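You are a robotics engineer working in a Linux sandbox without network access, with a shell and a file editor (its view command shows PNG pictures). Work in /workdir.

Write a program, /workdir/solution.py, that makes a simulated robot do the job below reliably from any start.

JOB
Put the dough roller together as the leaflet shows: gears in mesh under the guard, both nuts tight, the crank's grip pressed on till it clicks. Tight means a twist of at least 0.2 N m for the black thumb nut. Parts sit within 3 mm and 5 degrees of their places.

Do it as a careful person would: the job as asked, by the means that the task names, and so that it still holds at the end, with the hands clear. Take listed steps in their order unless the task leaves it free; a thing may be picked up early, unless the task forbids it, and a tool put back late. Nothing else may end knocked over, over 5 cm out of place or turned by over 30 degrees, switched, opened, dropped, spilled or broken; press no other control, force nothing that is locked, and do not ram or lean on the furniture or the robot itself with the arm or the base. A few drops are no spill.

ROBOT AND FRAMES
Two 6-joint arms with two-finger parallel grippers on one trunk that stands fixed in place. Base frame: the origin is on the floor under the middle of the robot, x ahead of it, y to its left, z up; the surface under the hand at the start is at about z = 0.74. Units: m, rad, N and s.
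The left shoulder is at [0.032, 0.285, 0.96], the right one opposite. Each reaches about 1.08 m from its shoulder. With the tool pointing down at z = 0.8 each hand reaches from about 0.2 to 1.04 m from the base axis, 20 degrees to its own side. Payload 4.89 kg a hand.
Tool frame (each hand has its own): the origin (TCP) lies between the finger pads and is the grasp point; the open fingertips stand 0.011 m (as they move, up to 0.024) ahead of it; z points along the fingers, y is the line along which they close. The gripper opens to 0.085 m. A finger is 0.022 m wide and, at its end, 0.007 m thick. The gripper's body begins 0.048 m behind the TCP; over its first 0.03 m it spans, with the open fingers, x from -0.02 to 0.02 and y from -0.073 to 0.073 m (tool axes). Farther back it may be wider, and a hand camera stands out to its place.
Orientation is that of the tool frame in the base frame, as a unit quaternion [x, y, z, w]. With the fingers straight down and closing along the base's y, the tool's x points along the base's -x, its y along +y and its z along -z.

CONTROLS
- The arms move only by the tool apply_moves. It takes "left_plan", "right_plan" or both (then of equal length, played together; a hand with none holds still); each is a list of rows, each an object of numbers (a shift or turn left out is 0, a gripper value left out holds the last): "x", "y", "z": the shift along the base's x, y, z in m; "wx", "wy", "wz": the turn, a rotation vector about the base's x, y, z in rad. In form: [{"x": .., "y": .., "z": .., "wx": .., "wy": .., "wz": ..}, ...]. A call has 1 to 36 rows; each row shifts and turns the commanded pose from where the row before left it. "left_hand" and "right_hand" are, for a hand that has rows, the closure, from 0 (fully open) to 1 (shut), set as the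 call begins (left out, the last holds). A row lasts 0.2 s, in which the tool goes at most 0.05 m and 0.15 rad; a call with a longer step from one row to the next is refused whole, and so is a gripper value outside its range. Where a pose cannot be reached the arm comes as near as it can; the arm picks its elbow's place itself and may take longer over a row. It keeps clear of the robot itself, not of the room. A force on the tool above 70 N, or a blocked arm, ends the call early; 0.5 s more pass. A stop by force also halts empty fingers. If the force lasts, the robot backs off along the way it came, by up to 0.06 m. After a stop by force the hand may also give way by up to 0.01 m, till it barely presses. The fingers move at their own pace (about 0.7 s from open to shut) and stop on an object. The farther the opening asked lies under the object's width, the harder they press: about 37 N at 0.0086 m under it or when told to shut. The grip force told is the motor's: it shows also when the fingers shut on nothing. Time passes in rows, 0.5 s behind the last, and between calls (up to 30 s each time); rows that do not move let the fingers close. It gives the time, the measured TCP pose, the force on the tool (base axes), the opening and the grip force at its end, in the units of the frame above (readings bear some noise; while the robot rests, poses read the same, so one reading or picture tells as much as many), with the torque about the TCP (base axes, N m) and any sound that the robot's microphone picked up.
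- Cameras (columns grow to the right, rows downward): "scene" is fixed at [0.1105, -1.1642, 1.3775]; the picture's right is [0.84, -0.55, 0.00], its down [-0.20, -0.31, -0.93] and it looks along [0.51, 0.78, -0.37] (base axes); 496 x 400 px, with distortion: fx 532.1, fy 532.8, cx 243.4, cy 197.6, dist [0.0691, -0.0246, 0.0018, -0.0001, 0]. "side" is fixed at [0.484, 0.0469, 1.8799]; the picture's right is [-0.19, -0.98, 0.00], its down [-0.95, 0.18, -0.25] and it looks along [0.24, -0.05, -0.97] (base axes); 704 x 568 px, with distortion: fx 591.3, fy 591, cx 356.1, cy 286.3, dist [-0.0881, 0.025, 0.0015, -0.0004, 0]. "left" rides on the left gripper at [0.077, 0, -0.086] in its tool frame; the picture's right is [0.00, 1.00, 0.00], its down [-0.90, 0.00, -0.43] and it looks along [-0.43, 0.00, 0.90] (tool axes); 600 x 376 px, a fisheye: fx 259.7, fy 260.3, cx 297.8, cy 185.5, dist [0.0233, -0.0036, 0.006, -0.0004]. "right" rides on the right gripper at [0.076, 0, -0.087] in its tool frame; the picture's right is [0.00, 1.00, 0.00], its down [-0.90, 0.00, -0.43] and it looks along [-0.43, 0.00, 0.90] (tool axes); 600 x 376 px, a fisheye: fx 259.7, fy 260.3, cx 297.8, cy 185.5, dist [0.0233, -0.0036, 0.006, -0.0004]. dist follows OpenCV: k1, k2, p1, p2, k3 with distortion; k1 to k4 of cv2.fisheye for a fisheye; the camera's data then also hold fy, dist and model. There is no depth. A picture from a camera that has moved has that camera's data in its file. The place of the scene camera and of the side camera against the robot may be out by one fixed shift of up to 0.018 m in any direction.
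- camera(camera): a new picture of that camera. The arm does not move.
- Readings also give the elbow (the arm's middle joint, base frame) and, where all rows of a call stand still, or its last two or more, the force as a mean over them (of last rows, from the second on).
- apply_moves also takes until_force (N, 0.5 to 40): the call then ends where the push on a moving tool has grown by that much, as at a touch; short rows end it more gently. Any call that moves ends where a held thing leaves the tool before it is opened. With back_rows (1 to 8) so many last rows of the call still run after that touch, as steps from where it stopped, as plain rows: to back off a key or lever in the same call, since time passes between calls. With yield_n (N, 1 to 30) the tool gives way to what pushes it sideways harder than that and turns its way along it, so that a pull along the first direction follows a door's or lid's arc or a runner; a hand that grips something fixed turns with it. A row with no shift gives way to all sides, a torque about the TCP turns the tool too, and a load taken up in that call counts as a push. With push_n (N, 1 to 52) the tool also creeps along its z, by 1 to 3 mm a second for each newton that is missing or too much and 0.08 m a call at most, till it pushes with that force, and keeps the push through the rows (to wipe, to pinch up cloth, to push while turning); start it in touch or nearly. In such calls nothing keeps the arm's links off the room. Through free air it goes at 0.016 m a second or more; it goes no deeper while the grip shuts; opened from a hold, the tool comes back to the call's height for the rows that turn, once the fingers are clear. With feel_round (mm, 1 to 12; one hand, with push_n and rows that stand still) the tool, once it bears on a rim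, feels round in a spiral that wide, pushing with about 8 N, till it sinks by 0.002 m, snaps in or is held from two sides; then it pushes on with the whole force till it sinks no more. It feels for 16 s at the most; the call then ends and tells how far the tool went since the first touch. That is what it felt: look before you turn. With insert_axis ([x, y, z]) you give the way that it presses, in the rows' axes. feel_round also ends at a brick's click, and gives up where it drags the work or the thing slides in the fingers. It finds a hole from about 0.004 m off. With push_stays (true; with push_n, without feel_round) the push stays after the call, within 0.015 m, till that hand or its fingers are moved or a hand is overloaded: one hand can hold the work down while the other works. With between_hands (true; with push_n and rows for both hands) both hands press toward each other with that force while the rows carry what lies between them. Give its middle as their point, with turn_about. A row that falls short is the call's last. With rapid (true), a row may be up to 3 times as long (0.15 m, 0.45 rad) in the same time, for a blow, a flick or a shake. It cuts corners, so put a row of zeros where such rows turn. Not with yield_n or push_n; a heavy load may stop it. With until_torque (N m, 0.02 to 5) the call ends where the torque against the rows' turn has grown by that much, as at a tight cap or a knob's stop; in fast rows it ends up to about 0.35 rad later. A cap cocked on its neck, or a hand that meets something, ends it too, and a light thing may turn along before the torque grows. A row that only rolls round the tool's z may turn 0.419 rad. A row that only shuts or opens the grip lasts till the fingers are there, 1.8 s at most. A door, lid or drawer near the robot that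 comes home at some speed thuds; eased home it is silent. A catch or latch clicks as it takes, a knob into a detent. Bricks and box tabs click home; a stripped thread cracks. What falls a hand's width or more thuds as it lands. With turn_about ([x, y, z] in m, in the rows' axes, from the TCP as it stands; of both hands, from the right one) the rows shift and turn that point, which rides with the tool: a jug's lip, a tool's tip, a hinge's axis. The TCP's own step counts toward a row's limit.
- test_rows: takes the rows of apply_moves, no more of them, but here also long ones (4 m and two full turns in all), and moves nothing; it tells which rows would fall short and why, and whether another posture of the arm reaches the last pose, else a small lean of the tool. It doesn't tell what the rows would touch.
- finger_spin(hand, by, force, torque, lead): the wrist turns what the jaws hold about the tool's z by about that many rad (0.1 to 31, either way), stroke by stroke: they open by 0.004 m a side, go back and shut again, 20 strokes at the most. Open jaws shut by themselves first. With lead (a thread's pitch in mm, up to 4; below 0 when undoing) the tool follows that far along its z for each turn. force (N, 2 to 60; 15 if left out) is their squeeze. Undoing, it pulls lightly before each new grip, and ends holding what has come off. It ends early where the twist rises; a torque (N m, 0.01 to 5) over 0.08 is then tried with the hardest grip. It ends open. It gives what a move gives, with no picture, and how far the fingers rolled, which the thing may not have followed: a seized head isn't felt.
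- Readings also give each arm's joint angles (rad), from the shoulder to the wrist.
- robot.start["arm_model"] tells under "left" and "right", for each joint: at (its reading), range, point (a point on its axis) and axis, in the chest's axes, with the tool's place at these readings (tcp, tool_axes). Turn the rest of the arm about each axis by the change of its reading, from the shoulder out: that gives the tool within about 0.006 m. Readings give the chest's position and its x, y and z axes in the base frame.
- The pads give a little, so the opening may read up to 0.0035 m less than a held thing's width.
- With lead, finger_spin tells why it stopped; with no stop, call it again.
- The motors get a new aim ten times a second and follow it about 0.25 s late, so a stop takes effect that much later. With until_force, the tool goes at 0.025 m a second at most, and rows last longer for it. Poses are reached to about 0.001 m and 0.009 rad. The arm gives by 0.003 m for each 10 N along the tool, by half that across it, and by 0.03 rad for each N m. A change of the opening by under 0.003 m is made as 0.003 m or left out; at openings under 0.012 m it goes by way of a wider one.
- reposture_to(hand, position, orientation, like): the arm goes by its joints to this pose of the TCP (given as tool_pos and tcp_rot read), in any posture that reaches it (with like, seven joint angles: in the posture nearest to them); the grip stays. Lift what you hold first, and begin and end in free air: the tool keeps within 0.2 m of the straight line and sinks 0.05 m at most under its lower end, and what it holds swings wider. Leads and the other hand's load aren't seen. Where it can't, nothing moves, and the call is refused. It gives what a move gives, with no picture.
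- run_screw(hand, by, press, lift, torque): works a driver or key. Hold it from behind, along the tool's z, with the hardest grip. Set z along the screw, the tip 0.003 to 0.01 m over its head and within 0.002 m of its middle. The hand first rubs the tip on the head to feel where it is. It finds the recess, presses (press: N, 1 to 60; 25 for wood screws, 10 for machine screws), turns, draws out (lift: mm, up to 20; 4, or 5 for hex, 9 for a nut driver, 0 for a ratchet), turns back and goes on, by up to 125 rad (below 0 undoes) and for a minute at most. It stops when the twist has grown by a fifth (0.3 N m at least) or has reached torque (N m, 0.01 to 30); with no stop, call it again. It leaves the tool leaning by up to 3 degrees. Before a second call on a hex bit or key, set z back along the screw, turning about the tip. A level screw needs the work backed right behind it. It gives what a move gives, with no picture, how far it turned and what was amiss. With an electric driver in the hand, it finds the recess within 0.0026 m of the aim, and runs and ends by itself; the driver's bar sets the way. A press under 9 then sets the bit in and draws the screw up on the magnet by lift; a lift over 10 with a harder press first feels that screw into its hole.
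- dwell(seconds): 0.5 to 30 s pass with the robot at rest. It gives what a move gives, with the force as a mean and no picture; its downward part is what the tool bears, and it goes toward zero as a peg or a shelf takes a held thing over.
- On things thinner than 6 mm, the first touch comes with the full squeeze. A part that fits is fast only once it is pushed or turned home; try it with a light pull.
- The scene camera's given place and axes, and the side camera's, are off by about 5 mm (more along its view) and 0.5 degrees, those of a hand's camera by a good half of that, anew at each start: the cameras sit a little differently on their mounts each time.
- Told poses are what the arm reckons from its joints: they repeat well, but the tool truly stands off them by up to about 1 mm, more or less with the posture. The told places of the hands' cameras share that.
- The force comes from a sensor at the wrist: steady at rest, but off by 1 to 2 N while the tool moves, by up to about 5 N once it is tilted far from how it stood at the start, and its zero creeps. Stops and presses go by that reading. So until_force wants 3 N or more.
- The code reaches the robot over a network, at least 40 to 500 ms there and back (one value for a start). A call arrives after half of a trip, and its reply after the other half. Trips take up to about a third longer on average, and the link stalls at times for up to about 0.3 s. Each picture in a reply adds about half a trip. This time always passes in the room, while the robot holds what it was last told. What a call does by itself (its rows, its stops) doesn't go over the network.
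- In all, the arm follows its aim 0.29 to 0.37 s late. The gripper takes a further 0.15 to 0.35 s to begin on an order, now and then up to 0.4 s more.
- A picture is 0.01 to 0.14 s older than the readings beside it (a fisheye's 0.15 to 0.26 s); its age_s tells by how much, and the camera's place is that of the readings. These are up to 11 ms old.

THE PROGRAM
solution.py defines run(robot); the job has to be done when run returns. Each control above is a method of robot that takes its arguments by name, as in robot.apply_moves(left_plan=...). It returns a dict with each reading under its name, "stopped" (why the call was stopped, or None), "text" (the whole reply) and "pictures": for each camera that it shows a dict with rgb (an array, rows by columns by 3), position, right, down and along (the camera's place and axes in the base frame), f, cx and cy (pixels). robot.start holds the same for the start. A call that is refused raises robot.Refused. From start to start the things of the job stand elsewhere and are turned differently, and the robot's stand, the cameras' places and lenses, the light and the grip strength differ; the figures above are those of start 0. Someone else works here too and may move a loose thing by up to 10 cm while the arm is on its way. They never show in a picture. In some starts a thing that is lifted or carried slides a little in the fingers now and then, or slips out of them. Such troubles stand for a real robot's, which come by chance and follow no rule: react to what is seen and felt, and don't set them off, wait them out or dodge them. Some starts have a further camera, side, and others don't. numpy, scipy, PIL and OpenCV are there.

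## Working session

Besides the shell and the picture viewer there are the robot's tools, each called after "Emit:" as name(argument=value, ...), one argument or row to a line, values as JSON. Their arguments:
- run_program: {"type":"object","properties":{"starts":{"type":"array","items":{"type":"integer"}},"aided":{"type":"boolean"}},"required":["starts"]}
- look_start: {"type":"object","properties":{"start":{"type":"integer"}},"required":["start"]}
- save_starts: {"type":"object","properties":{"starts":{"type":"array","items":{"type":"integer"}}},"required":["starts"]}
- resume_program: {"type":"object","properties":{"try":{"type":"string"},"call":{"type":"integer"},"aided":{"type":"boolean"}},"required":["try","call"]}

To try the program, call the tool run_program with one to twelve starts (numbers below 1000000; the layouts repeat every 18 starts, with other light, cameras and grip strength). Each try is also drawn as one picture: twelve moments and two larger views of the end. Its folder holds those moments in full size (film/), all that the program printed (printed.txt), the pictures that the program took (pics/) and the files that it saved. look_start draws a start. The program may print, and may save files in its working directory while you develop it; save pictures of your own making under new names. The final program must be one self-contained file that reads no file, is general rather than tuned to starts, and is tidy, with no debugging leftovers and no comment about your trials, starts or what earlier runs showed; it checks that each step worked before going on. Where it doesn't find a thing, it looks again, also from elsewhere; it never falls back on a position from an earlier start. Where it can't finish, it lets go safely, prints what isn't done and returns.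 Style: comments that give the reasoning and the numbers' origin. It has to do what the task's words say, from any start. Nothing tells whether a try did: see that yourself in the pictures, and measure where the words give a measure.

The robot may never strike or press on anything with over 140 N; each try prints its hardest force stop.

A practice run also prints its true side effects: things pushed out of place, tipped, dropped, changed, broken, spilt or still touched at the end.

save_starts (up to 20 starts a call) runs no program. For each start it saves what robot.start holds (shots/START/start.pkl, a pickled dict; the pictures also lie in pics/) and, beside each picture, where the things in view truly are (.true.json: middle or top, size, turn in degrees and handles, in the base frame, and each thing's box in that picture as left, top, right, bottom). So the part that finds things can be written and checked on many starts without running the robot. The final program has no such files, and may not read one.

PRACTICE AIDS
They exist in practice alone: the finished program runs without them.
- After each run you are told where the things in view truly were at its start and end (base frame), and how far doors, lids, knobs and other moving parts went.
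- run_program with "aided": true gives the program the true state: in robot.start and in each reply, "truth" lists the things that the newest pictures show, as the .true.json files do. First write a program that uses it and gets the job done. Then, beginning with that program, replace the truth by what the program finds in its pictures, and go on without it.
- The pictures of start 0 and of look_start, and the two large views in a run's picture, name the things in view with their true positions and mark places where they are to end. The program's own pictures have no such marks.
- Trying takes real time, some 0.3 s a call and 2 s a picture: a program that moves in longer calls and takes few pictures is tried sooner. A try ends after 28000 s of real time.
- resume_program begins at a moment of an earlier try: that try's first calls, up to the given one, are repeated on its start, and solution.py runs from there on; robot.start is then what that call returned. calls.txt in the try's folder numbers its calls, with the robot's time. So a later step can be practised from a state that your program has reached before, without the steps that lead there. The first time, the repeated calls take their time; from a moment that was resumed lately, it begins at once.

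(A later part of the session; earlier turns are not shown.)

```bash
cd /workdir; cat src/a_base* src/b_shape* src/c_grip*
```

```text
"""Puts the dough roller together in the order of its leaflet.

The hands' cameras do all the seeing. A survey finds the parts by their outlines and colours, and
pictures of the frame from many sides measure how each camera sits on its hand. From then on each
part is measured just before it is taken, and again in the hand, in one picture with the place it
goes to, so that the errors of arm and camera cancel. Every fit is felt going in and looked at
afterwards; a part that was moved, slid or fell is looked for anew and taken again.
"""

import contextlib
import functools
import itertools

import cv2
import numpy as np
from scipy import ndimage
from scipy.spatial import ConvexHull
from scipy.spatial.transform import Rotation

MM = 0.001
EX, EY, EZ = np.eye(3)
HANDS = ("left", "right")
OTHER = {"left": "right", "right": "left"}
# The height of the table's top, from the robot's description.
FLOOR = 0.74


class Setback(Exception):
    """A step went wrong in a way that a fresh look and another attempt may mend."""


# ---------------------------------------------------------------------------------------------
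# Poses: 4 x 4 matrices, in metres. Where it says so, a function takes stacks of them as well.
# ---------------------------------------------------------------------------------------------

def unit(v):
    v = np.asarray(v, float)
    return v / (np.linalg.norm(v, axis=-1, keepdims=True) + 1e-12)


def pose(rotation=None, position=(0, 0, 0)):
    T = np.eye(4)
    if rotation is not None:
        T[:3, :3] = rotation
    T[:3, 3] = position
    return T


def shift(x=0.0, y=0.0, z=0.0):
    return pose(None, (x, y, z))


def turn(axis, degrees):
    return pose(cv2.Rodrigues(np.radians(degrees) * np.asarray(axis, float))[0])


def inverse(T):
    return pose(T[:3, :3].T, -T[:3, :3].T @ T[:3, 3])


def apply(T, points):
    return np.asarray(points, float) @ T[:3, :3].T + T[:3, 3]


def moved(T, by):
    """T, or a stack, shifted in the outer axes."""
    T = T.copy()
    T[..., :3, 3] += by
    return T


def twisted(T, twist):
    """T shifted by twist[:3] and turned about its own origin by twist[3:], in the outer axes."""
    return pose(cv2.Rodrigues(np.array(twist[3:], float))[0] @ T[:3, :3], T[:3, 3] + twist[:3])


def twist_between(A, B):
    return np.r_[B[:3, 3] - A[:3, 3], Rotation.from_matrix(B[:3, :3] @ A[:3, :3].T).as_rotvec()]


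def gap_between(A, B):
    """Distance (m) and angle (degrees) between two poses."""
    twist = twist_between(A, B)
    return np.linalg.norm(twist[:3]), np.degrees(np.linalg.norm(twist[3:]))


def line_between(A, B, step, swing=0.14):
    """Evenly spaced poses after A up to B, at most step (m) and swing (rad) apart."""
    twist = twist_between(A, B)
    count = int(max(np.linalg.norm(twist[:3]) / step, np.linalg.norm(twist[3:]) / swing)) + 1
    return [twisted(A, twist * (k + 1) / count) for k in range(count)]


def axes_from(z, y):
    """The rotation with this z axis whose y axis lies nearest to the given one."""
    z = unit(z)
    x = unit(np.cross(y, z))
    return np.stack([x, np.cross(z, x), z], 1)


def levelled(T):
    """T turned by the least angle that makes its z axis point straight up."""
    return twisted(T, np.r_[0, 0, 0, np.cross(T[:3, 2], EZ)])


def grounded(T):
    """T levelled, and with its origin on the table."""
    return moved(levelled(T), (FLOOR - T[2, 3]) * EZ)


# ---------------------------------------------------------------------------------------------
# Shapes: unions of convex solids. They are given in mm and kept in metres.
# ---------------------------------------------------------------------------------------------

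def along_axis(u, v, w, axis):
    """Points from section coordinates (u, v) and a run w along the axis 'x', 'y' or 'z'."""
    u, v, w = np.broadcast_arrays(u, v, w)
    return np.stack({"x": (w, u, v), "y": (u, w, v), "z": (u, v, w)}[axis], -1) * MM


class Solid:
    """A convex body with its straight edges, its round edges and, if turned, its mantle."""

    def __init__(self, corners, lines=(), rings=(), mantle=None):
        self.corners, self.lines, self.rings, self.mantle = corners, lines, rings, mantle
        planes = ConvexHull(corners).equations
        self.planes = planes[np.unique(planes.round(5) + 0.0, axis=0, return_index=True)[1]]


def prism(section, start, end, axis="z"):
    u, v = np.array(section, float).T
    low, high = along_axis(u, v, start, axis), along_axis(u, v, end, axis)
    before, after = unit(low - np.roll(low, 1, 0)), unit(np.roll(low, -1, 0) - low)
    sharp = (before * after).sum(1) < 0.8
    lines = [*zip(low, np.roll(low, 1, 0)), *zip(high, np.roll(high, 1, 0)),
             *zip(low[sharp], high[sharp])]
    return Solid(np.r_[low, high], lines)


def box(x0, x1, y0, y1, z0, z1):
    return prism([(x0, y0), (x1, y0), (x1, y1), (x0, y1)], z0, z1)


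def rounded(x0, x1, y0, y1, radius):
    corners = [(x1 - radius, y1 - radius), (x0 + radius, y1 - radius),
               (x0 + radius, y0 + radius), (x1 - radius, y0 + radius)]
    return [(x + radius * np.cos(a), y + radius * np.sin(a))
            for k, (x, y) in enumerate(corners) for a in np.radians(90 * k + np.arange(4) * 30)]


def ring(radius, at, centre=(0, 0), axis="z"):
    return along_axis(*centre, at, axis), np.eye(3)["xyz".index(axis)], radius * MM


def lathe(profile, centre=(0, 0), axis="z", creases=(0, -1)):
    """A convex turned body from (run, radius) pairs; creases tells which of them show as edges."""
    run, radius = np.array(profile, float).T
    angle = np.arange(12)[:, None] * np.pi / 6
    corners = along_axis(centre[0] + radius * np.cos(angle), centre[1] + radius * np.sin(angle),
                         run, axis).reshape(-1, 3)
    rings = [ring(r, w, centre, axis) for w, r in profile]
    return Solid(corners, (), [rings[k] for k in creases], rings)


def stack_planes(solids):
    """All planes as one array (solid, face, 4), padded with planes that hold everything."""
    planes = np.zeros((len(solids), max(len(s.planes) for s in solids), 4))
    planes[..., 3] = -10.0
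    for row, solid in zip(planes, solids):
        row[:len(solid.planes)] = solid.planes
    return planes


class Shape:
    """Solids, plus sample points on the edges and mantles that a camera can make out."""

    def __init__(self, solids, holes=(), step=2.0):
        self.solids, self.planes = solids, stack_planes(solids)
        self.corners = np.concatenate([s.corners for s in solids])
        self.low, self.high = self.corners.min(0), self.corners.max(0)
        self.middle = (self.low + self.high) / 2
        self.radius = np.linalg.norm(self.corners - self.middle, axis=1).max()
        self.boxes = [((s.corners.min(0) + s.corners.max(0)) / 2, np.ptp(s.corners, axis=0) / 2) for s in solids]
        self.step = step * MM
        self._sample_edges(holes)
        self._sample_mantles()

    def _spread(self, length):
        count = max(1, int(length / self.step + 0.4))
        return (np.arange(count)[:, None] + 0.5) / count

    def _ring_samples(self, centre, axis, radius):
        u, v = np.roll(axis, 1), np.roll(axis, 2)
        angle = 2 * np.pi * self._spread(max(2 * np.pi * radius, 12 * self.step))
        return np.c_[centre + radius * (np.cos(angle) * u + np.sin(angle) * v),
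                     np.cos(angle) * v - np.sin(angle) * u]

    def _sample_edges(self, holes):
        straight = [np.zeros((0, 6))]
        for a, b in (line for s in self.solids for line in s.lines):
            points = a + (b - a) * self._spread(np.linalg.norm(b - a))
            straight.append(np.c_[points, np.tile(unit(b - a), (len(points), 1))])
        straight = np.concatenate(straight)
        # An edge that lies in a flat face of the union, or inside it, does not show.
        u = unit(np.cross(straight[:, 3:], (0.31, 0.52, 0.8)))
        v = np.cross(straight[:, 3:], u)
        filled = sum(self.distance(straight[:, :3] + 0.2 * MM * (np.cos(a) * u + np.sin(a) * v)) < 0
                     for a in np.arange(16) * np.pi / 8)
        rings = [r for s in self.solids for r in s.rings] + list(holes)
        self.edges = np.concatenate([straight[(filled != 8) & (filled < 14)]]
                                    + [self._ring_samples(*r) for r in rings])

    def _sample_mantles(self):
        rows = [np.zeros((0, 8))]
        for mantle in (s.mantle for s in self.solids if s.mantle):
            for (a, axis, ra), (b, _, rb) in zip(mantle, mantle[1:]):
                run = (b - a) @ axis
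                t = self._spread(abs(run))
                rows.append(np.c_[a + (b - a) * t, np.tile(axis, (len(t), 1)), ra + (rb - ra) * t,
                                  np.full(len(t), (rb - ra) / run)])
        self.mantles = np.concatenate(rows)

    def distance(self, points):
        """Distance to the nearest face plane: exact before a face, too small beside a corner."""
        flat = self.planes.reshape(-1, 4)
        heights = (flat[:, :3] @ points.T + flat[:, 3:]).reshape(*self.planes.shape[:2], -1)
        return heights.max(1).min(0)

    def outline(self, eye):
        """Points and tangents of all edges, and of the mantles' outlines as seen from eye."""
        centre, axis, radius, slope = np.split(self.mantles, [3, 6, 7], 1)
        run = ((eye - centre) * axis).sum(1, keepdims=True)
        across = eye - centre - run * axis
        cosine = (radius + slope * run) / (np.linalg.norm(across, axis=1, keepdims=True) + 1e-9)
        real = np.abs(cosine[:, 0]) < 0.98
        u = unit(across)
        v = np.cross(axis, u) * np.sqrt(np.maximum(0, 1 - cosine ** 2))
        rows = [np.c_[centre + radius * out, unit(axis + slope * out)][real]
                for out in (cosine * u + v, cosine * u - v)]
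        return np.split(np.concatenate([self.edges] + rows), 2, 1)

    def hides(self, eye, points, grow=-0.15 * MM):
        """Whether the line from eye to each point passes through the shape, grown by so much."""
        return self.entry(eye, points, grow) < 1

    def entry(self, eye, points, grow):
        """How much of each such line lies before the shape, from 0 to 1."""
        shares = np.ones(len(points))
        sight = points - eye
        nearest = np.clip(sight @ (self.middle - eye) / (sight ** 2).sum(1), 0, 1)
        close = np.linalg.norm(eye + nearest[:, None] * sight - self.middle, axis=1) < self.radius + 0.005
        if close.any():
            flat = self.planes.reshape(-1, 4).astype(np.float32)
            rate = flat[:, :3] @ sight[close].T.astype(np.float32) + np.float32(1e-12)
            meet = -(flat[:, :3] @ eye + flat[:, 3] - grow).astype(np.float32)[:, None] / rate
            size = (*self.planes.shape[:2], -1)
            enter = np.where(rate < 0, meet, 0).reshape(size).max(1)
            leave = np.where(rate > 0, meet, 1).reshape(size).min(1)
            shares[close] = np.where(np.maximum(enter, 0) < leave, enter, 1).min(0).clip(0, 1)
        return shares


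def finger_lead(opening):
    """How far the fingertips stand ahead of the TCP. The fingers swing on 57.5 mm links, which
    gives the 11 mm (open) to 24 mm (nearly shut) of the robot's description."""
    return (np.sqrt(57.5 ** 2 - (opening / MM / 2 - 5.5) ** 2) - 33.0) * MM


def link(a, b, radius, half_width):
    a, b = np.array(a, float), np.array(b, float)
    run = unit(b - a) * radius
    side = np.array([-run[1], run[0]])
    return prism([a - run + side, b + run + side, b + run - side, a - run - side], -half_width, half_width, "x")


_GRIPPERS = {}


def gripper_shape(opening):
    """The gripper in its tool frame, as it hides things from its own camera."""
    key = int(round(opening / (0.5 * MM)))
    if key not in _GRIPPERS:
        inner, tip = key / 4, finger_lead(key * 0.5 * MM) / MM
        solids = [box(-30, 30, -38, 38, -140, -66)]
        for s in (1, -1):
            solids += [box(-11, 11, s * inner, s * (inner + 7.5), tip - 37.5, tip),
                       link((s * (inner + 8), tip - 24), (s * (inner + 8), tip - 44), 6, 8),
                       link((s * (inner + 8), tip - 44), (s * (inner + 25.5), tip - 51), 6.5, 14),
                       link((s * 13, -77.5), (s * (inner + 7.5), tip - 44.5), 6, 19.5),
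                       link((s * (55 + inner / 6), -64 - inner * 0.56), (s * (inner + 25.5), tip - 51), 6, 14)]
        _GRIPPERS[key] = Shape(solids, step=6)
    return _GRIPPERS[key]
```

```bash
cd /workdir; cat src/d_view* src/e_parts* src/f_kinds*
```

```text
# ---------------------------------------------------------------------------------------------
# Pictures, and fitting shapes to their edges
# ---------------------------------------------------------------------------------------------

class View:
    """A hand's picture. Its camera is the told one, corrected by the mount that was measured for it."""

    # Pixels closer together than this hardly tell more than one, as the lens blurs them.
    CELL = 3

    def __init__(self, name, picture, mounts, tool=None, opening=None, known=()):
        """known holds the (shape, pose) items that are known to stand on the table."""
        self.name, self.mounts, self.tool, self.opening, self.known = name, mounts, tool, opening, known
        self.rgb = np.asarray(picture["rgb"])
        axes = np.stack([picture[k] for k in ("right", "down", "along")], 1)
        self.told = pose(Rotation.from_matrix(axes).as_matrix(), picture["position"])
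        self.focal = np.array([picture["f"], picture["fy"]])
        self.centre, self.dist = np.array([picture["cx"], picture["cy"]]), picture["dist"]
        self.slack = np.eye(4)
        self.smooth = cv2.GaussianBlur(self.rgb.astype(np.float32), (0, 0), 0.7)
        self._colours = {}

    def open_pixels(self):
        """1 where the picture shows the room, 0 where it shows the own hand or the lens's rim."""
        rows, columns = np.indices(self.rgb.shape[:2])
        mask = self.inside(np.dstack([columns, rows])).astype(np.uint8)
        for solid in gripper_shape(self.opening).solids:
            outline = cv2.convexHull(self.project(apply(self.tool, solid.corners)).astype(np.int32))
            cv2.fillConvexPoly(mask, outline, 0)
        return cv2.erode(mask, np.ones((11, 11)))

    def table_colour(self):
        """The commonest of the bright, warm colours below the camera: that of the table's top."""
        x, y = np.meshgrid(*[np.linspace(-0.8, 0.8, 40)] * 2)
        eye, rays = self.camera[:3, 3], np.c_[x.ravel(), y.ravel(), -np.ones(x.size)] + 0.5 * self.camera[:3, 2]
        points = eye + rays * (FLOOR - eye[2]) / rays[:, 2:]
        bare = self.free(points, self.known)
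        pixels = self.project(points[bare] if bare.sum() > 30 else points)[None]
        colours = self.sample(self.smooth, pixels)[self.sample(self.open_pixels, pixels, cv2.INTER_NEAREST) > 0]
        light = colours[:, 1]
        colours = colours[light >= 0.72 * np.percentile(light, 85)]
        warmth = (colours[:, 0] + 8) / (colours[:, 2] + 8)
        return np.median(colours[warmth >= np.percentile(warmth, 85) - 0.1], 0)

    @property
    def worth(self):
        """A picture in which the table is blown out shows little of the pale parts."""
        return 1 - 0.8 * ramp(self.table_colour[1], 235, 253)

    def colour(self, name):
        if name not in self._colours:
            self._colours[name] = (255 * colour_match(name, self.smooth, self.table_colour)).astype(np.uint8)
        return self._colours[name]

    @property
    def camera(self):
        return self.told @ self.mounts[self.name] @ self.slack

    def _bent(self, angle):
        """OpenCV's fisheye model: how many focal lengths from the centre a ray at that angle shows."""
        k, a2 = self.dist, np.minimum(angle, 1.4) ** 2
        return angle * (1 + a2 * (k[0] + a2 * (k[1] + a2 * (k[2] + a2 * k[3]))))

    def project(self, points):
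        x, y, z = np.moveaxis(apply(inverse(self.camera), points), -1, 0)
        radius = np.hypot(x, y) + 1e-12
        scale = self._bent(np.arctan2(radius, z)) / radius
        return np.stack([x * scale, y * scale], -1) * self.focal + self.centre

    def cells(self):
        """One pixel of each open cell, as (row, column), and its ray in the camera's axes."""
        pixels = self.CELL * np.argwhere(self.open_pixels[::self.CELL, ::self.CELL])
        flat, angles = (pixels[:, ::-1] - self.centre) / self.focal, np.linspace(0, 1.4, 100)
        angle = np.interp(np.linalg.norm(flat, axis=1), self._bent(angles), angles)
        return pixels, np.c_[unit(flat) * np.sin(angle)[:, None], np.cos(angle)]

    def pixels_per_metre(self, point):
        return self.focal[0] / np.linalg.norm(point - self.camera[:3, 3])

    def inside(self, pixels, margin=4):
        height, width = self.rgb.shape[:2]
        u, v = pixels[..., 0], pixels[..., 1]
        # The lens's image circle just fills the picture's width.
        return ((u > margin) & (u < width - 1 - margin) & (v > margin) & (v < height - 1 - margin)
                & (np.linalg.norm(pixels - self.centre, axis=-1) < 0.485 * width - margin))

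    def sample(self, image, pixels, how=cv2.INTER_LINEAR):
        pixels = pixels.astype(np.float32)
        return cv2.remap(image, pixels[..., 0], pixels[..., 1], how, borderMode=cv2.BORDER_REPLICATE)

    def free(self, points, others):
        """Whether points show in the picture, past the own gripper and the (shape, pose) others."""
        eye = self.camera[:3, 3]
        good = self.inside(self.project(points))
        blockers = [(shape, T, 0.3 * MM) for shape, T in others]
        if self.tool is not None:
            blockers.append((gripper_shape(self.opening), self.tool, 1.2 * MM))
        for shape, T, grow in blockers:
            back = inverse(T)
            good[good] = ~shape.hides(apply(back, eye), apply(back, points[good]), grow)
        return good

    def visible_edges(self, shape, T, others=()):
        """The shape's edge samples that show here, with their tangents, in the shape's frame."""
        eye = apply(inverse(T), self.camera[:3, 3])
        points, tangents = shape.outline(eye)
        good = np.abs((unit(points - eye) * tangents).sum(1)) < 0.96
        good[good] = self.free(apply(T, points[good]), others)
        good[good] = ~shape.hides(eye, points[good])
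        return points[good], tangents[good]

    def share_shown(self, shape, T, others):
        """How much of the shape's edges the others leave to be seen."""
        return len(self.visible_edges(shape, T, others)[0]) / (len(self.visible_edges(shape, T)[0]) + 1)

    def edge_frames(self, points, tangents):
        """Pixels, edge normals, and how far each edge moves along its normal per metre of shift."""
        pixels = self.project(points[:, None] + np.r_[np.zeros((1, 3)), 1e-5 * np.eye(3)])
        rates = (pixels[:, 1:] - pixels[:, :1]) / 1e-5
        along = unit(np.einsum("nk,nkj->nj", tangents, rates))
        normals = np.c_[-along[:, 1], along[:, 0]]
        return pixels[:, 0], normals, np.einsum("nkj,nj->nk", rates, normals)

    def find_edges(self, pixels, normals, reach):
        """The offset (px) of the likeliest edge along each normal, and its strength from 0 to 1."""
        stride = 0.5
        count = int(np.ceil((reach + 1.5) / stride))
        offsets = np.arange(-count, count + 1) * stride
        line = pixels[:, None] + offsets[:, None] * normals[:, None]
        side = 1.2 * np.c_[normals[:, 1], -normals[:, 0]][:, None]
        left, middle, right = (self.sample(self.smooth, line + s * side, cv2.INTER_CUBIC) for s in (-1, 0, 1))
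        profile = (left + middle + right) / 3
        slope = np.linalg.norm(profile[:, 2:] - profile[:, :-2], axis=2)
        sideways = np.linalg.norm(right - left, axis=2)[:, 2:-2] / 2.4
        before, here, after = slope[:, :-2], slope[:, 1:-1], slope[:, 2:]
        # An edge counts where it peaks, stands out of the grain and runs the way the model's does.
        strength = here ** 2 / (here ** 2 + 6.0 ** 2 + (2.5 * sideways) ** 2) * ((here >= before) & (here > after))
        merit = strength * (here + 1e-3) ** 0.3 * np.exp(-0.5 * (offsets[2:-2] / (0.7 * reach)) ** 2)
        pick = np.arange(len(pixels)), merit.argmax(1)
        bend = np.minimum(before[pick] - 2 * here[pick] + after[pick], -1e-6)
        fine = np.clip(0.5 * (before[pick] - after[pick]) / bend, -0.5, 0.5)
        return offsets[2:-2][pick[1]] + fine * stride, strength[pick]

    def edge_terms(self, T, edges, reach):
        """Least-squares terms of edges at pose T: base-frame points, rates, offsets and weights."""
        points = apply(T, edges[0])
        pixels, normals, rates = self.edge_frames(points, edges[1] @ T[:3, :3].T)
        return (points, rates, *self.find_edges(pixels, normals, reach))


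def twist_rows(points, rates, origin):
    return np.c_[rates, np.cross(points - origin, rates)]


def robust_step(rows, offsets, strength, scale, prior, pull):
    """A step that fits the offsets, disregarding those that stay far off (Geman-McClure weights)."""
    step = np.zeros(rows.shape[1])
    for width in (2.0 * scale, 1.4 * scale, scale, scale):
        weight = strength / (1 + ((offsets - rows @ step) / width) ** 2) ** 2
        normal = (rows.T * weight) @ rows + np.diag(prior)
        step = np.linalg.solve(normal, (rows.T * weight) @ offsets + prior * pull)
    return step, normal


def fit(shape, T, views, others, give, reaches, axes=np.eye(3), pivot=None):
    """The pose near T at which the shape's edges best match the views'.

    give holds how far T may be off along (mm) and about (degrees) the three axes, which pass
    through the shape's middle or a pivot in its frame. reaches holds how far (mm) edges are
    looked for in each round."""
    basis = np.kron(np.eye(2), axes)
    # Neighbouring samples err alike, so each counts as if it were 1.5 px off, not 0.3.
    prior = (1.5 / (np.asarray(give, float) * np.repeat([MM, np.pi / 180], 3))) ** 2
    middle = shift(*(shape.middle if pivot is None else pivot))
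    start, seen_at, edges = T @ middle, None, []
    for reach in reaches:
        if seen_at is None or np.abs(apply(T, shape.corners) - apply(seen_at, shape.corners)).max() > 1.5 * MM:
            seen_at, edges = T, [(view, view.visible_edges(shape, T, others)) for view in views]
        origin, terms = (T @ middle)[:3, 3], []
        for view, samples in edges:
            if len(samples[0]):
                pixels = float(np.clip(reach * MM * view.pixels_per_metre(origin), 2, 14))
                points, rates, offsets, strength = view.edge_terms(T, samples, pixels)
                scale = max(0.5, pixels / 3)
                terms.append(np.c_[twist_rows(points, rates, origin) @ basis, offsets, strength, 0 * offsets + scale])
        if not terms:
            break
        terms = np.concatenate(terms)
        step, _ = robust_step(terms[:, :6], *terms[:, 6:].T, prior, twist_between(T @ middle, start) @ basis)
        T = twisted(T @ middle, basis @ step) @ inverse(middle)
    return T


def edge_support(shape, T, view, others):
    """How well the picture bears out each of the shape's visible edge samples, from 0 to 1, and at which pixel."""
    points, tangents = view.visible_edges(shape, T, others)
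    if not len(points):
        return np.zeros(0), np.zeros((0, 2))
    pixels, normals, _ = view.edge_frames(apply(T, points), tangents @ T[:3, :3].T)
    offsets, strength = view.find_edges(pixels, normals, 2.5)
    support = strength / (1 + (offsets / 1.1) ** 4)
    return support, pixels + normals * (offsets * (support > 0.3))[:, None]


# ---------------------------------------------------------------------------------------------
# The parts. All sizes (mm) were measured by fitting these shapes to close-up pictures.
# The frame's origin is on the table midway between the posts; its x runs to the gears' end.
# ---------------------------------------------------------------------------------------------

BASE_TOP, LEDGE, POST_TOP, STUD_TOP = 14.0, 104.0, 166.0, 186.5
POST_X, STUD_Y = 82.0, 20.0
# Heights at which the fitted parts come to rest.
DRIVE_AXIS, BRONZE_FOOT, TOP_AXIS = 98.1, 104.8, 133.8
KEEPER_FOOT, PLATE_FOOT, NUT_FOOT = 140.8, 166.7, 174.9
# Where the drive roller's hexagon begins, and where the crank's hub comes to rest on it.
SHOULDER, HUB_FACE = -94.0, -95.0
CRANK_THROW, CRANK_THICKNESS, GRIP_LENGTH = 68.0, 9.0, 55.9


def notched(side, seat, top, half_width, chamfer, x0, x1):
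    """One side of a shaft's seat: a wall with a chamfered lip and a bevel at its foot."""
    wall = [(6.4, seat), (half_width, seat), (half_width, top), (6.4 + chamfer, top), (6.4, top - chamfer)]
    bevel = [(6.4, seat), (3.0, seat), (6.4, seat + 3.4)]
    return [prism([(side * y, z) for y, z in section], x0, x1, "x") for section in (wall, bevel)]


def frame_shape():
    solids = [prism(rounded(-97.8, 129.8, -94.9, 94.9, 11.5), 0, BASE_TOP + 0.1),
              box(98.6, 113.6, -23.9, 23.9, BASE_TOP + 0.1, 28.3),
              box(118.9, 124.2, -20, 20, BASE_TOP + 0.1, 28.3)]
    for s in (1, -1):
        x0, x1 = s * 75.4, s * 88.6
        solids += [box(x0, x1, -27.85, 27.85, BASE_TOP + 0.1, 91.3),
                   lathe([(POST_TOP, 3), (STUD_TOP - 1, 3), (STUD_TOP, 2)], (s * POST_X, -s * STUD_Y), creases=(2,))]
        for t in (1, -1):
            prong = [(12.1, LEDGE), (27.85, LEDGE), (27.85, POST_TOP), (14.1, POST_TOP), (12.1, POST_TOP - 2)]
            solids += [prism([(t * y, z) for y, z in prong], x0, x1, "x"),
                       lathe([(BASE_TOP, 4.9), (26, 4.9), (29, 3.1)], (s * 45, t * 60), creases=(0, 1)),
                       *notched(t, 91.3, LEDGE, 27.85, 2, x0, x1)]
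    return Shape(solids, step=3)


def hexagon():
    """The drive roller's end, 10 mm across its flats, and the chamfer at its tip."""
    corner = np.arange(6) * np.pi / 3
    section = np.c_[np.cos(corner), np.sin(corner)]
    rim, tip = along_axis(*5.8 * section.T, -113.5, "x"), along_axis(*4.5 * section.T, -115, "x")
    return [prism(5.8 * section, -113.5, SHOULDER, "x"), Solid(np.r_[rim, tip], [*zip(tip, np.roll(tip, 1, 0))])]


def roller_shape(drive):
    """Along x as in the frame. A tooth points along z; so does a flat of the drive roller's hexagon."""
    solids = [lathe([(-71.6, 15.9), (-70.7, 16.9), (70.7, 16.9), (71.6, 15.9)], axis="x", creases=(1, 2)),
              lathe([(71.6, 6), (96.9, 6)], axis="x"),
              lathe([(SHOULDER if drive else -92.3, 6), (-71.6, 6)], axis="x"),
              lathe([(96.9, 14), (106.9, 14)], axis="x", creases=())]
    solids += hexagon() * drive
    tooth = np.array([(13.5, -2.6), (17, -2.3), (20.2, -0.7), (20.2, 0.7), (17, 2.3), (13.5, 2.6)])
    solids += [prism(tooth @ turn(EZ, 30 * k)[:2, :2], 96.9, 106.9, "x") for k in range(12)]
    return Shape(solids, step=2.5)


def block_shape(height, seat=None):
    solids = [box(-10.45, 10.45, -11.25, 11.25, 0, seat or height)]
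    for t in (1, -1):
        solids += [box(s * 7.55, s * 10.45, t * 11.25, t * 17.15, 0, height) for s in (1, -1)]
        if seat:
            solids += notched(t, seat, height, 11.25, 2.6, -10.45, 10.45)
    return Shape(solids, step=1.5)


def guard_shape():
    """Open below and toward -x."""
    return Shape([box(7.5, 10.5, -27.4, 27.4, 0, 146), box(-10.5, 7.5, -24.4, 24.4, 143, 146),
                  box(-10.5, 7.5, 24.4, 27.4, 0, 146), box(-10.5, 7.5, -27.4, -24.4, 0, 146)], step=3)


def plate_shape():
    return Shape([prism(rounded(-91.9, 91.9, -28, 28, 4), 0, 8)],
                 [ring(radius, z, (s * POST_X, -s * STUD_Y)) for s in (1, -1) for z, radius in ((8, 3.4), (0, 4.5))],
                 step=2.5)


def nut_shape():
    return Shape([lathe([(5, 12.95), (14.4, 12.95)]), lathe([(0, 7.8), (5, 7.8)], creases=(0,))],
                 [ring(3.5, 14.4), ring(4.0, 0)], step=1.5)


def dough_table_shape():
    return Shape([box(-64.9, 64.9, -26, 26, 0, 3), box(-64.9, 64.9, -26, 26, 95.5, 98.5),
                  box(64.9, 68.9, -26, 26, 0, 116), box(-68.9, -64.9, -26, 26, 0, 116)],
                 [ring(5.4, z, (s * 45, 0)) for s in (1, -1) for z in (0, 3)], step=3)


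def crank_shape():
    """The hub's socket opens toward -z; the arm runs along x."""
    return Shape([lathe([(0, 11.95), (21.8, 11.95), (22.6, 11.15)], creases=(0, 1)),
                  box(10, 61.5, -7, 7, 0, 8.8), lathe([(0, 9), (8.8, 9)], (CRANK_THROW, 0)),
                  lathe([(8.8, 4), (38.7, 4), (39.7, 3)], (CRANK_THROW, 0), creases=(0, 2))], step=1.5)


def grip_shape():
    """The bore opens toward -z."""
    return Shape([lathe([(0, 8.95), (32, 11.45), (49.8, 11.45), (GRIP_LENGTH, 7.85)])], [ring(4.3, 0)], step=1.5)


def rack_shape():
    """The board under the rollers, which lie along its x."""
    chocks = [box(x - 5, x + 5, y - 20, y + 20, 8, 17) for x in (-50, 50) for y in (-36, 36)]
    return Shape([box(-75, 75, -65, 65, 0, 8)] + chocks, step=5)


def plate_board_shape():
    """The board under the top plate, with two battens, and a holder at its +x end."""
    battens = [box(x - 6, x + 6, -27, 27, 8, 15.5) for x in (-105, 15)]
    return Shape([box(-150, 150, -33, 33, 0, 8), box(97, 127, -23, 23, 8, 28)] + battens, step=5)


def on_leaflet(y, z, behind=0.0):
    """A point of the card, which leans back along +x by 30 degrees."""
    return (z - 5) * np.tan(np.radians(30)) + behind, y, z


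def leaflet_shape():
    """The card on its foot. It is cut into strips, so that boxes fit it closely."""
    def strip(low, high):
        section = [on_leaflet(0, z, behind)[::2] for behind, z in ((0, low), (3, low), (3, high), (0, high))]
        return prism(section, -210, 210, "y")
    heights = np.linspace(5, 265, 9)
    return Shape([*map(strip, heights, heights[1:]), box(0, 193, -210, 210, 0, 5)], step=12)


# Where the leaflet's pictures show the frame's blue base, as (y, z).
LEAFLET_BLUES = [(160, 180), (82, 178), (0, 178), (-80, 178), (-160, 178), (160, 100), (82, 100), (0, 100),
                 (-82, 100), (-183, 118), (130, 45), (-165, 25), (-165, 63)]


class Kind:
    """A sort of thing: its shape, its colours, the ways it can lie, and its symmetries."""

    def __init__(self, name, shape, colour, clarity, downs=(-EZ,), turns=(np.eye(4),), perch=None, gold_from=None):
        """clarity is the quality that judge() usually gives the real thing; downs holds the directions
        that can point down; perch is the height (mm) at which it lies on its board."""
        self.name, self.shape, self.clarity, self.turns = name, shape, clarity, np.array(turns)
        # Poses on a level surface, with the middle over the origin; the usual one comes first.
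        self.rests = [self._resting(unit(down)) for down in downs]
        self.first_rest = self.rests[0] if perch is None else shift(*(-shape.middle[:2]), perch * MM)
        inner = self._inner_points()
        golden = inner[:, 0] > (np.inf if gold_from is None else gold_from * MM)
        self.patches = [(colour, inner[~golden])] + [("gold", inner[golden])] * bool(golden.any())
        self.grasps, self.widths, self.grasp_costs = np.zeros((0, 4, 4)), np.zeros(0), np.zeros(0)
        self.spheres = self._cover()

    def _resting(self, down):
        tilt = turn(unit(np.cross(down, -EZ)) if down[2] < 0.99 else EX, np.degrees(np.arccos(-down[2])))
        x, y, _ = apply(tilt, self.shape.middle)
        return shift(-x, -y, -apply(tilt, self.shape.corners)[:, 2].min()) @ tilt

    def footing(self, T):
        """The height of the surface that the thing would rest on at T."""
        return apply(T, self.shape.corners)[:, 2].min()

    def nearest_turn(self, T, like):
        """T under the symmetry that brings it nearest to the other pose."""
        poses = T @ self.turns
        return poses[np.einsum("nij,ij->n", poses[:, :3, :3], like[:3, :3]).argmax()]

    def misfit(self, A, B):
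        """Distance (m) and angle (degrees) between two poses; a round part's spin does not count."""
        middle = shift(*self.shape.middle)
        distance, angle = gap_between(self.nearest_turn(A, B) @ middle, B @ middle)
        if len(self.turns) > 4:
            axis = unit(twist_between(*self.turns[:2])[3:])
            angle = np.degrees(np.arccos(min(1, (A[:3, :3] @ axis) @ (B[:3, :3] @ axis))))
        return distance, angle

    def alike(self, A, B):
        distance, angle = gap_between(self.nearest_turn(A, B), B)
        return distance < 6 * MM and angle < 20

    def _inner_points(self):
        """Points spread through the solids: wherever they are seen from, they show the surface."""
        random = np.random.default_rng(0)
        total = sum(np.prod(half) for _, half in self.shape.boxes)
        points = np.concatenate([middle + half * random.uniform(-0.8, 0.8, (int(150 * np.prod(half) / total), 3))
                                 for middle, half in self.shape.boxes])
        return points[self.shape.distance(points) < 0]

    def _cover(self):
        """Small spheres over the surface, by which a carried thing is kept clear of the others."""
        points = np.r_[self.shape.corners, self.shape.edges[:, :3], self.shape.outline(np.ones(3))[0]]
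        cell = max(0.008, self.shape.radius / 6)
        points = points[np.unique(np.round(points / cell), axis=0, return_index=True)[1]]
        return np.c_[points, np.full(len(points), 2 * MM)]

    def pinch(self, point, across, width, bites, toward=-EZ, leans=range(-180, 180, 15), cost=0.0):
        """Adds the grasps that close across the given direction on a point (mm), with the fingertips
        each of the bites (mm) past it, leaning every way that leaves the hand clear of the part."""
        body = Obstacles([(self.shape, np.eye(4))], room=False)
        spheres = hand_spheres((width + 10) * MM)
        for lean, bite, side in itertools.product(leans, bites, (1, -1)):
            z = apply(turn(across, lean), toward)
            tcp = np.array(point) * MM + z * (bite * MM - finger_lead(width * MM))
            grasp = pose(axes_from(z, side * np.array(across)), tcp)
            if body.clearance(placed(grasp, spheres)) > 0.5 * MM or self.name.endswith("roller"):
                self.grasps = np.r_[self.grasps, [grasp]]
                self.widths = np.r_[self.widths, width * MM]
                self.grasp_costs = np.r_[self.grasp_costs, cost + 0.12 * (max(bites) - bite)]


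def spun(axis, count):
    return [turn(axis, 360 * k / count) for k in range(count)]


class Kinds:
    """All kinds. Grasp widths are the measured sizes; bites keep the fingertips off the neighbours."""

    def __init__(self):
        sides = (-EZ, EX, EY, EZ)
        self.frame = Kind("frame", frame_shape(), "blue", 0.6)
        self.leaflet = Kind("leaflet", leaflet_shape(), "pale", 0.35)
        self.leaflet.patches.append(("blue", MM * np.array([on_leaflet(y, z) for y, z in LEAFLET_BLUES])))
        self.rack = Kind("rollers' rack", rack_shape(), "wood", 0.4)
        self.board = Kind("plate's board", plate_board_shape(), "wood", 0.4)
        # On the table a roller lies on its gear and its body's far end, at a slope of 0.9 degrees.
        lying = [(-0.016, 0, -1)]
        self.drive = Kind("drive roller", roller_shape(True), "pale", 0.4, lying, spun(EX, 6), 28.8, gold_from=96)
        self.top = Kind("top roller", roller_shape(False), "pale", 0.4, lying, spun(EX, 12), 28.8, gold_from=96)
        self.bronze = Kind("bronze block", block_shape(35.4, 22.8), "gold", 0.48, sides, spun(EZ, 2))
        self.keeper = Kind("keeper", block_shape(25), "dark", 0.5, sides[:3],
                           spun(EZ, 2) + [shift(z=25 * MM) @ turn(axis, 180) for axis in (EX, EY)])
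        self.guard = Kind("guard", guard_shape(), "red", 0.68, (-EZ, -EX, EX, EY, -EY))
        self.plate = Kind("top plate", plate_shape(), "pale", 0.72, turns=spun(EZ, 2), perch=15.5)
        self.nut = Kind("thumb nut", nut_shape(), "dark", 0.72, (-EZ, EZ, EX), spun(EZ, 24))
        self.table = Kind("dough table", dough_table_shape(), "pale", 0.56, (-EZ, EY, EZ, EX), spun(EZ, 2))
        self.crank = Kind("crank", crank_shape(), "pale", 0.56, (-EZ, (0.044, 1, 0), (0.044, -1, 0)))
        # The grip lies on its cone, whose flank slopes by 2.5 in 32.
        self.grip = Kind("crank grip", grip_shape(), "brown", 0.7, ((32, 0, -2.5), -EZ, EZ), spun(EZ, 24))
        self._add_grasps()
        # The loose parts and their numbers, the plainest first: each one found is ruled out for the next.
        # Both rollers are looked for as the short one.
        self.stock = [(self.guard, 1), (self.plate, 1), (self.top, 2), (self.table, 2), (self.bronze, 2),
                      (self.grip, 1), (self.nut, 2), (self.keeper, 2), (self.crank, 1)]
        self.fixtures = self.frame, self.leaflet, self.rack, self.board

    def _add_grasps(self):
        for s in (1, -1):
            self.frame.pinch((s * POST_X, s * STUD_Y, 150), EX, 13.2, [14], leans=range(-40, 41, 10))
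        for roller, roll in itertools.product((self.drive, self.top), np.arange(-30, 31, 7.5)):
            # The gear draws the centre of mass about 12 mm toward its end.
            roller.pinch((12, 0, 0), turn(EX, roll)[:3, 1], 33.8, [9], -turn(EX, roll)[:3, 2], range(-45, 46, 15))
        for block, height in ((self.bronze, 35.4), (self.keeper, 25)):
            block.pinch((0, 0, height - 6), EX, 20.9, [1, 3, 6, 10], leans=range(-60, 61, 15))
            block.pinch((0, 0, height / 2), EX, 20.9, [3, 8], cost=1)
            block.pinch((0, 0, height / 2), EY, 34.3, [0, 5], cost=1)
        self.guard.pinch((0, 0, 134), EY, 54.8, [0, 6, 12], leans=range(-90, 91, 15))
        self.guard.pinch((0, 0, 80), EY, 54.8, [2, 6], cost=1)
        self.guard.pinch((0, 0, 134), EX, 21, [6, 12], leans=range(-90, 91, 15), cost=2)
        self.plate.pinch((0, 0, 4), EY, 56, [0, 2.5, 5, 8], leans=range(-45, 46, 15))
        self.nut.pinch((0, 0, 9.7), EY, 25.9, [0, 2.5, 5])
        for x in (-66.9, 66.9):
            self.table.pinch((x, 0, 108), EX, 4, [2, 5, 8], leans=range(-45, 46, 15))
            for y in (-17, 17):
                self.table.pinch((x, y, 60), EX, 4, [8], cost=2)
        self.crank.pinch((0, 0, 13), EY, 23.9, [1, 4, 8, 11], leans=range(-60, 61, 15))
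        self.crank.pinch((CRANK_THROW, 0, 28), EX, 8, [1, 5], cost=2)
        self.grip.pinch((0, 0, 38), EY, 22.9, [3, 6, 9])
```

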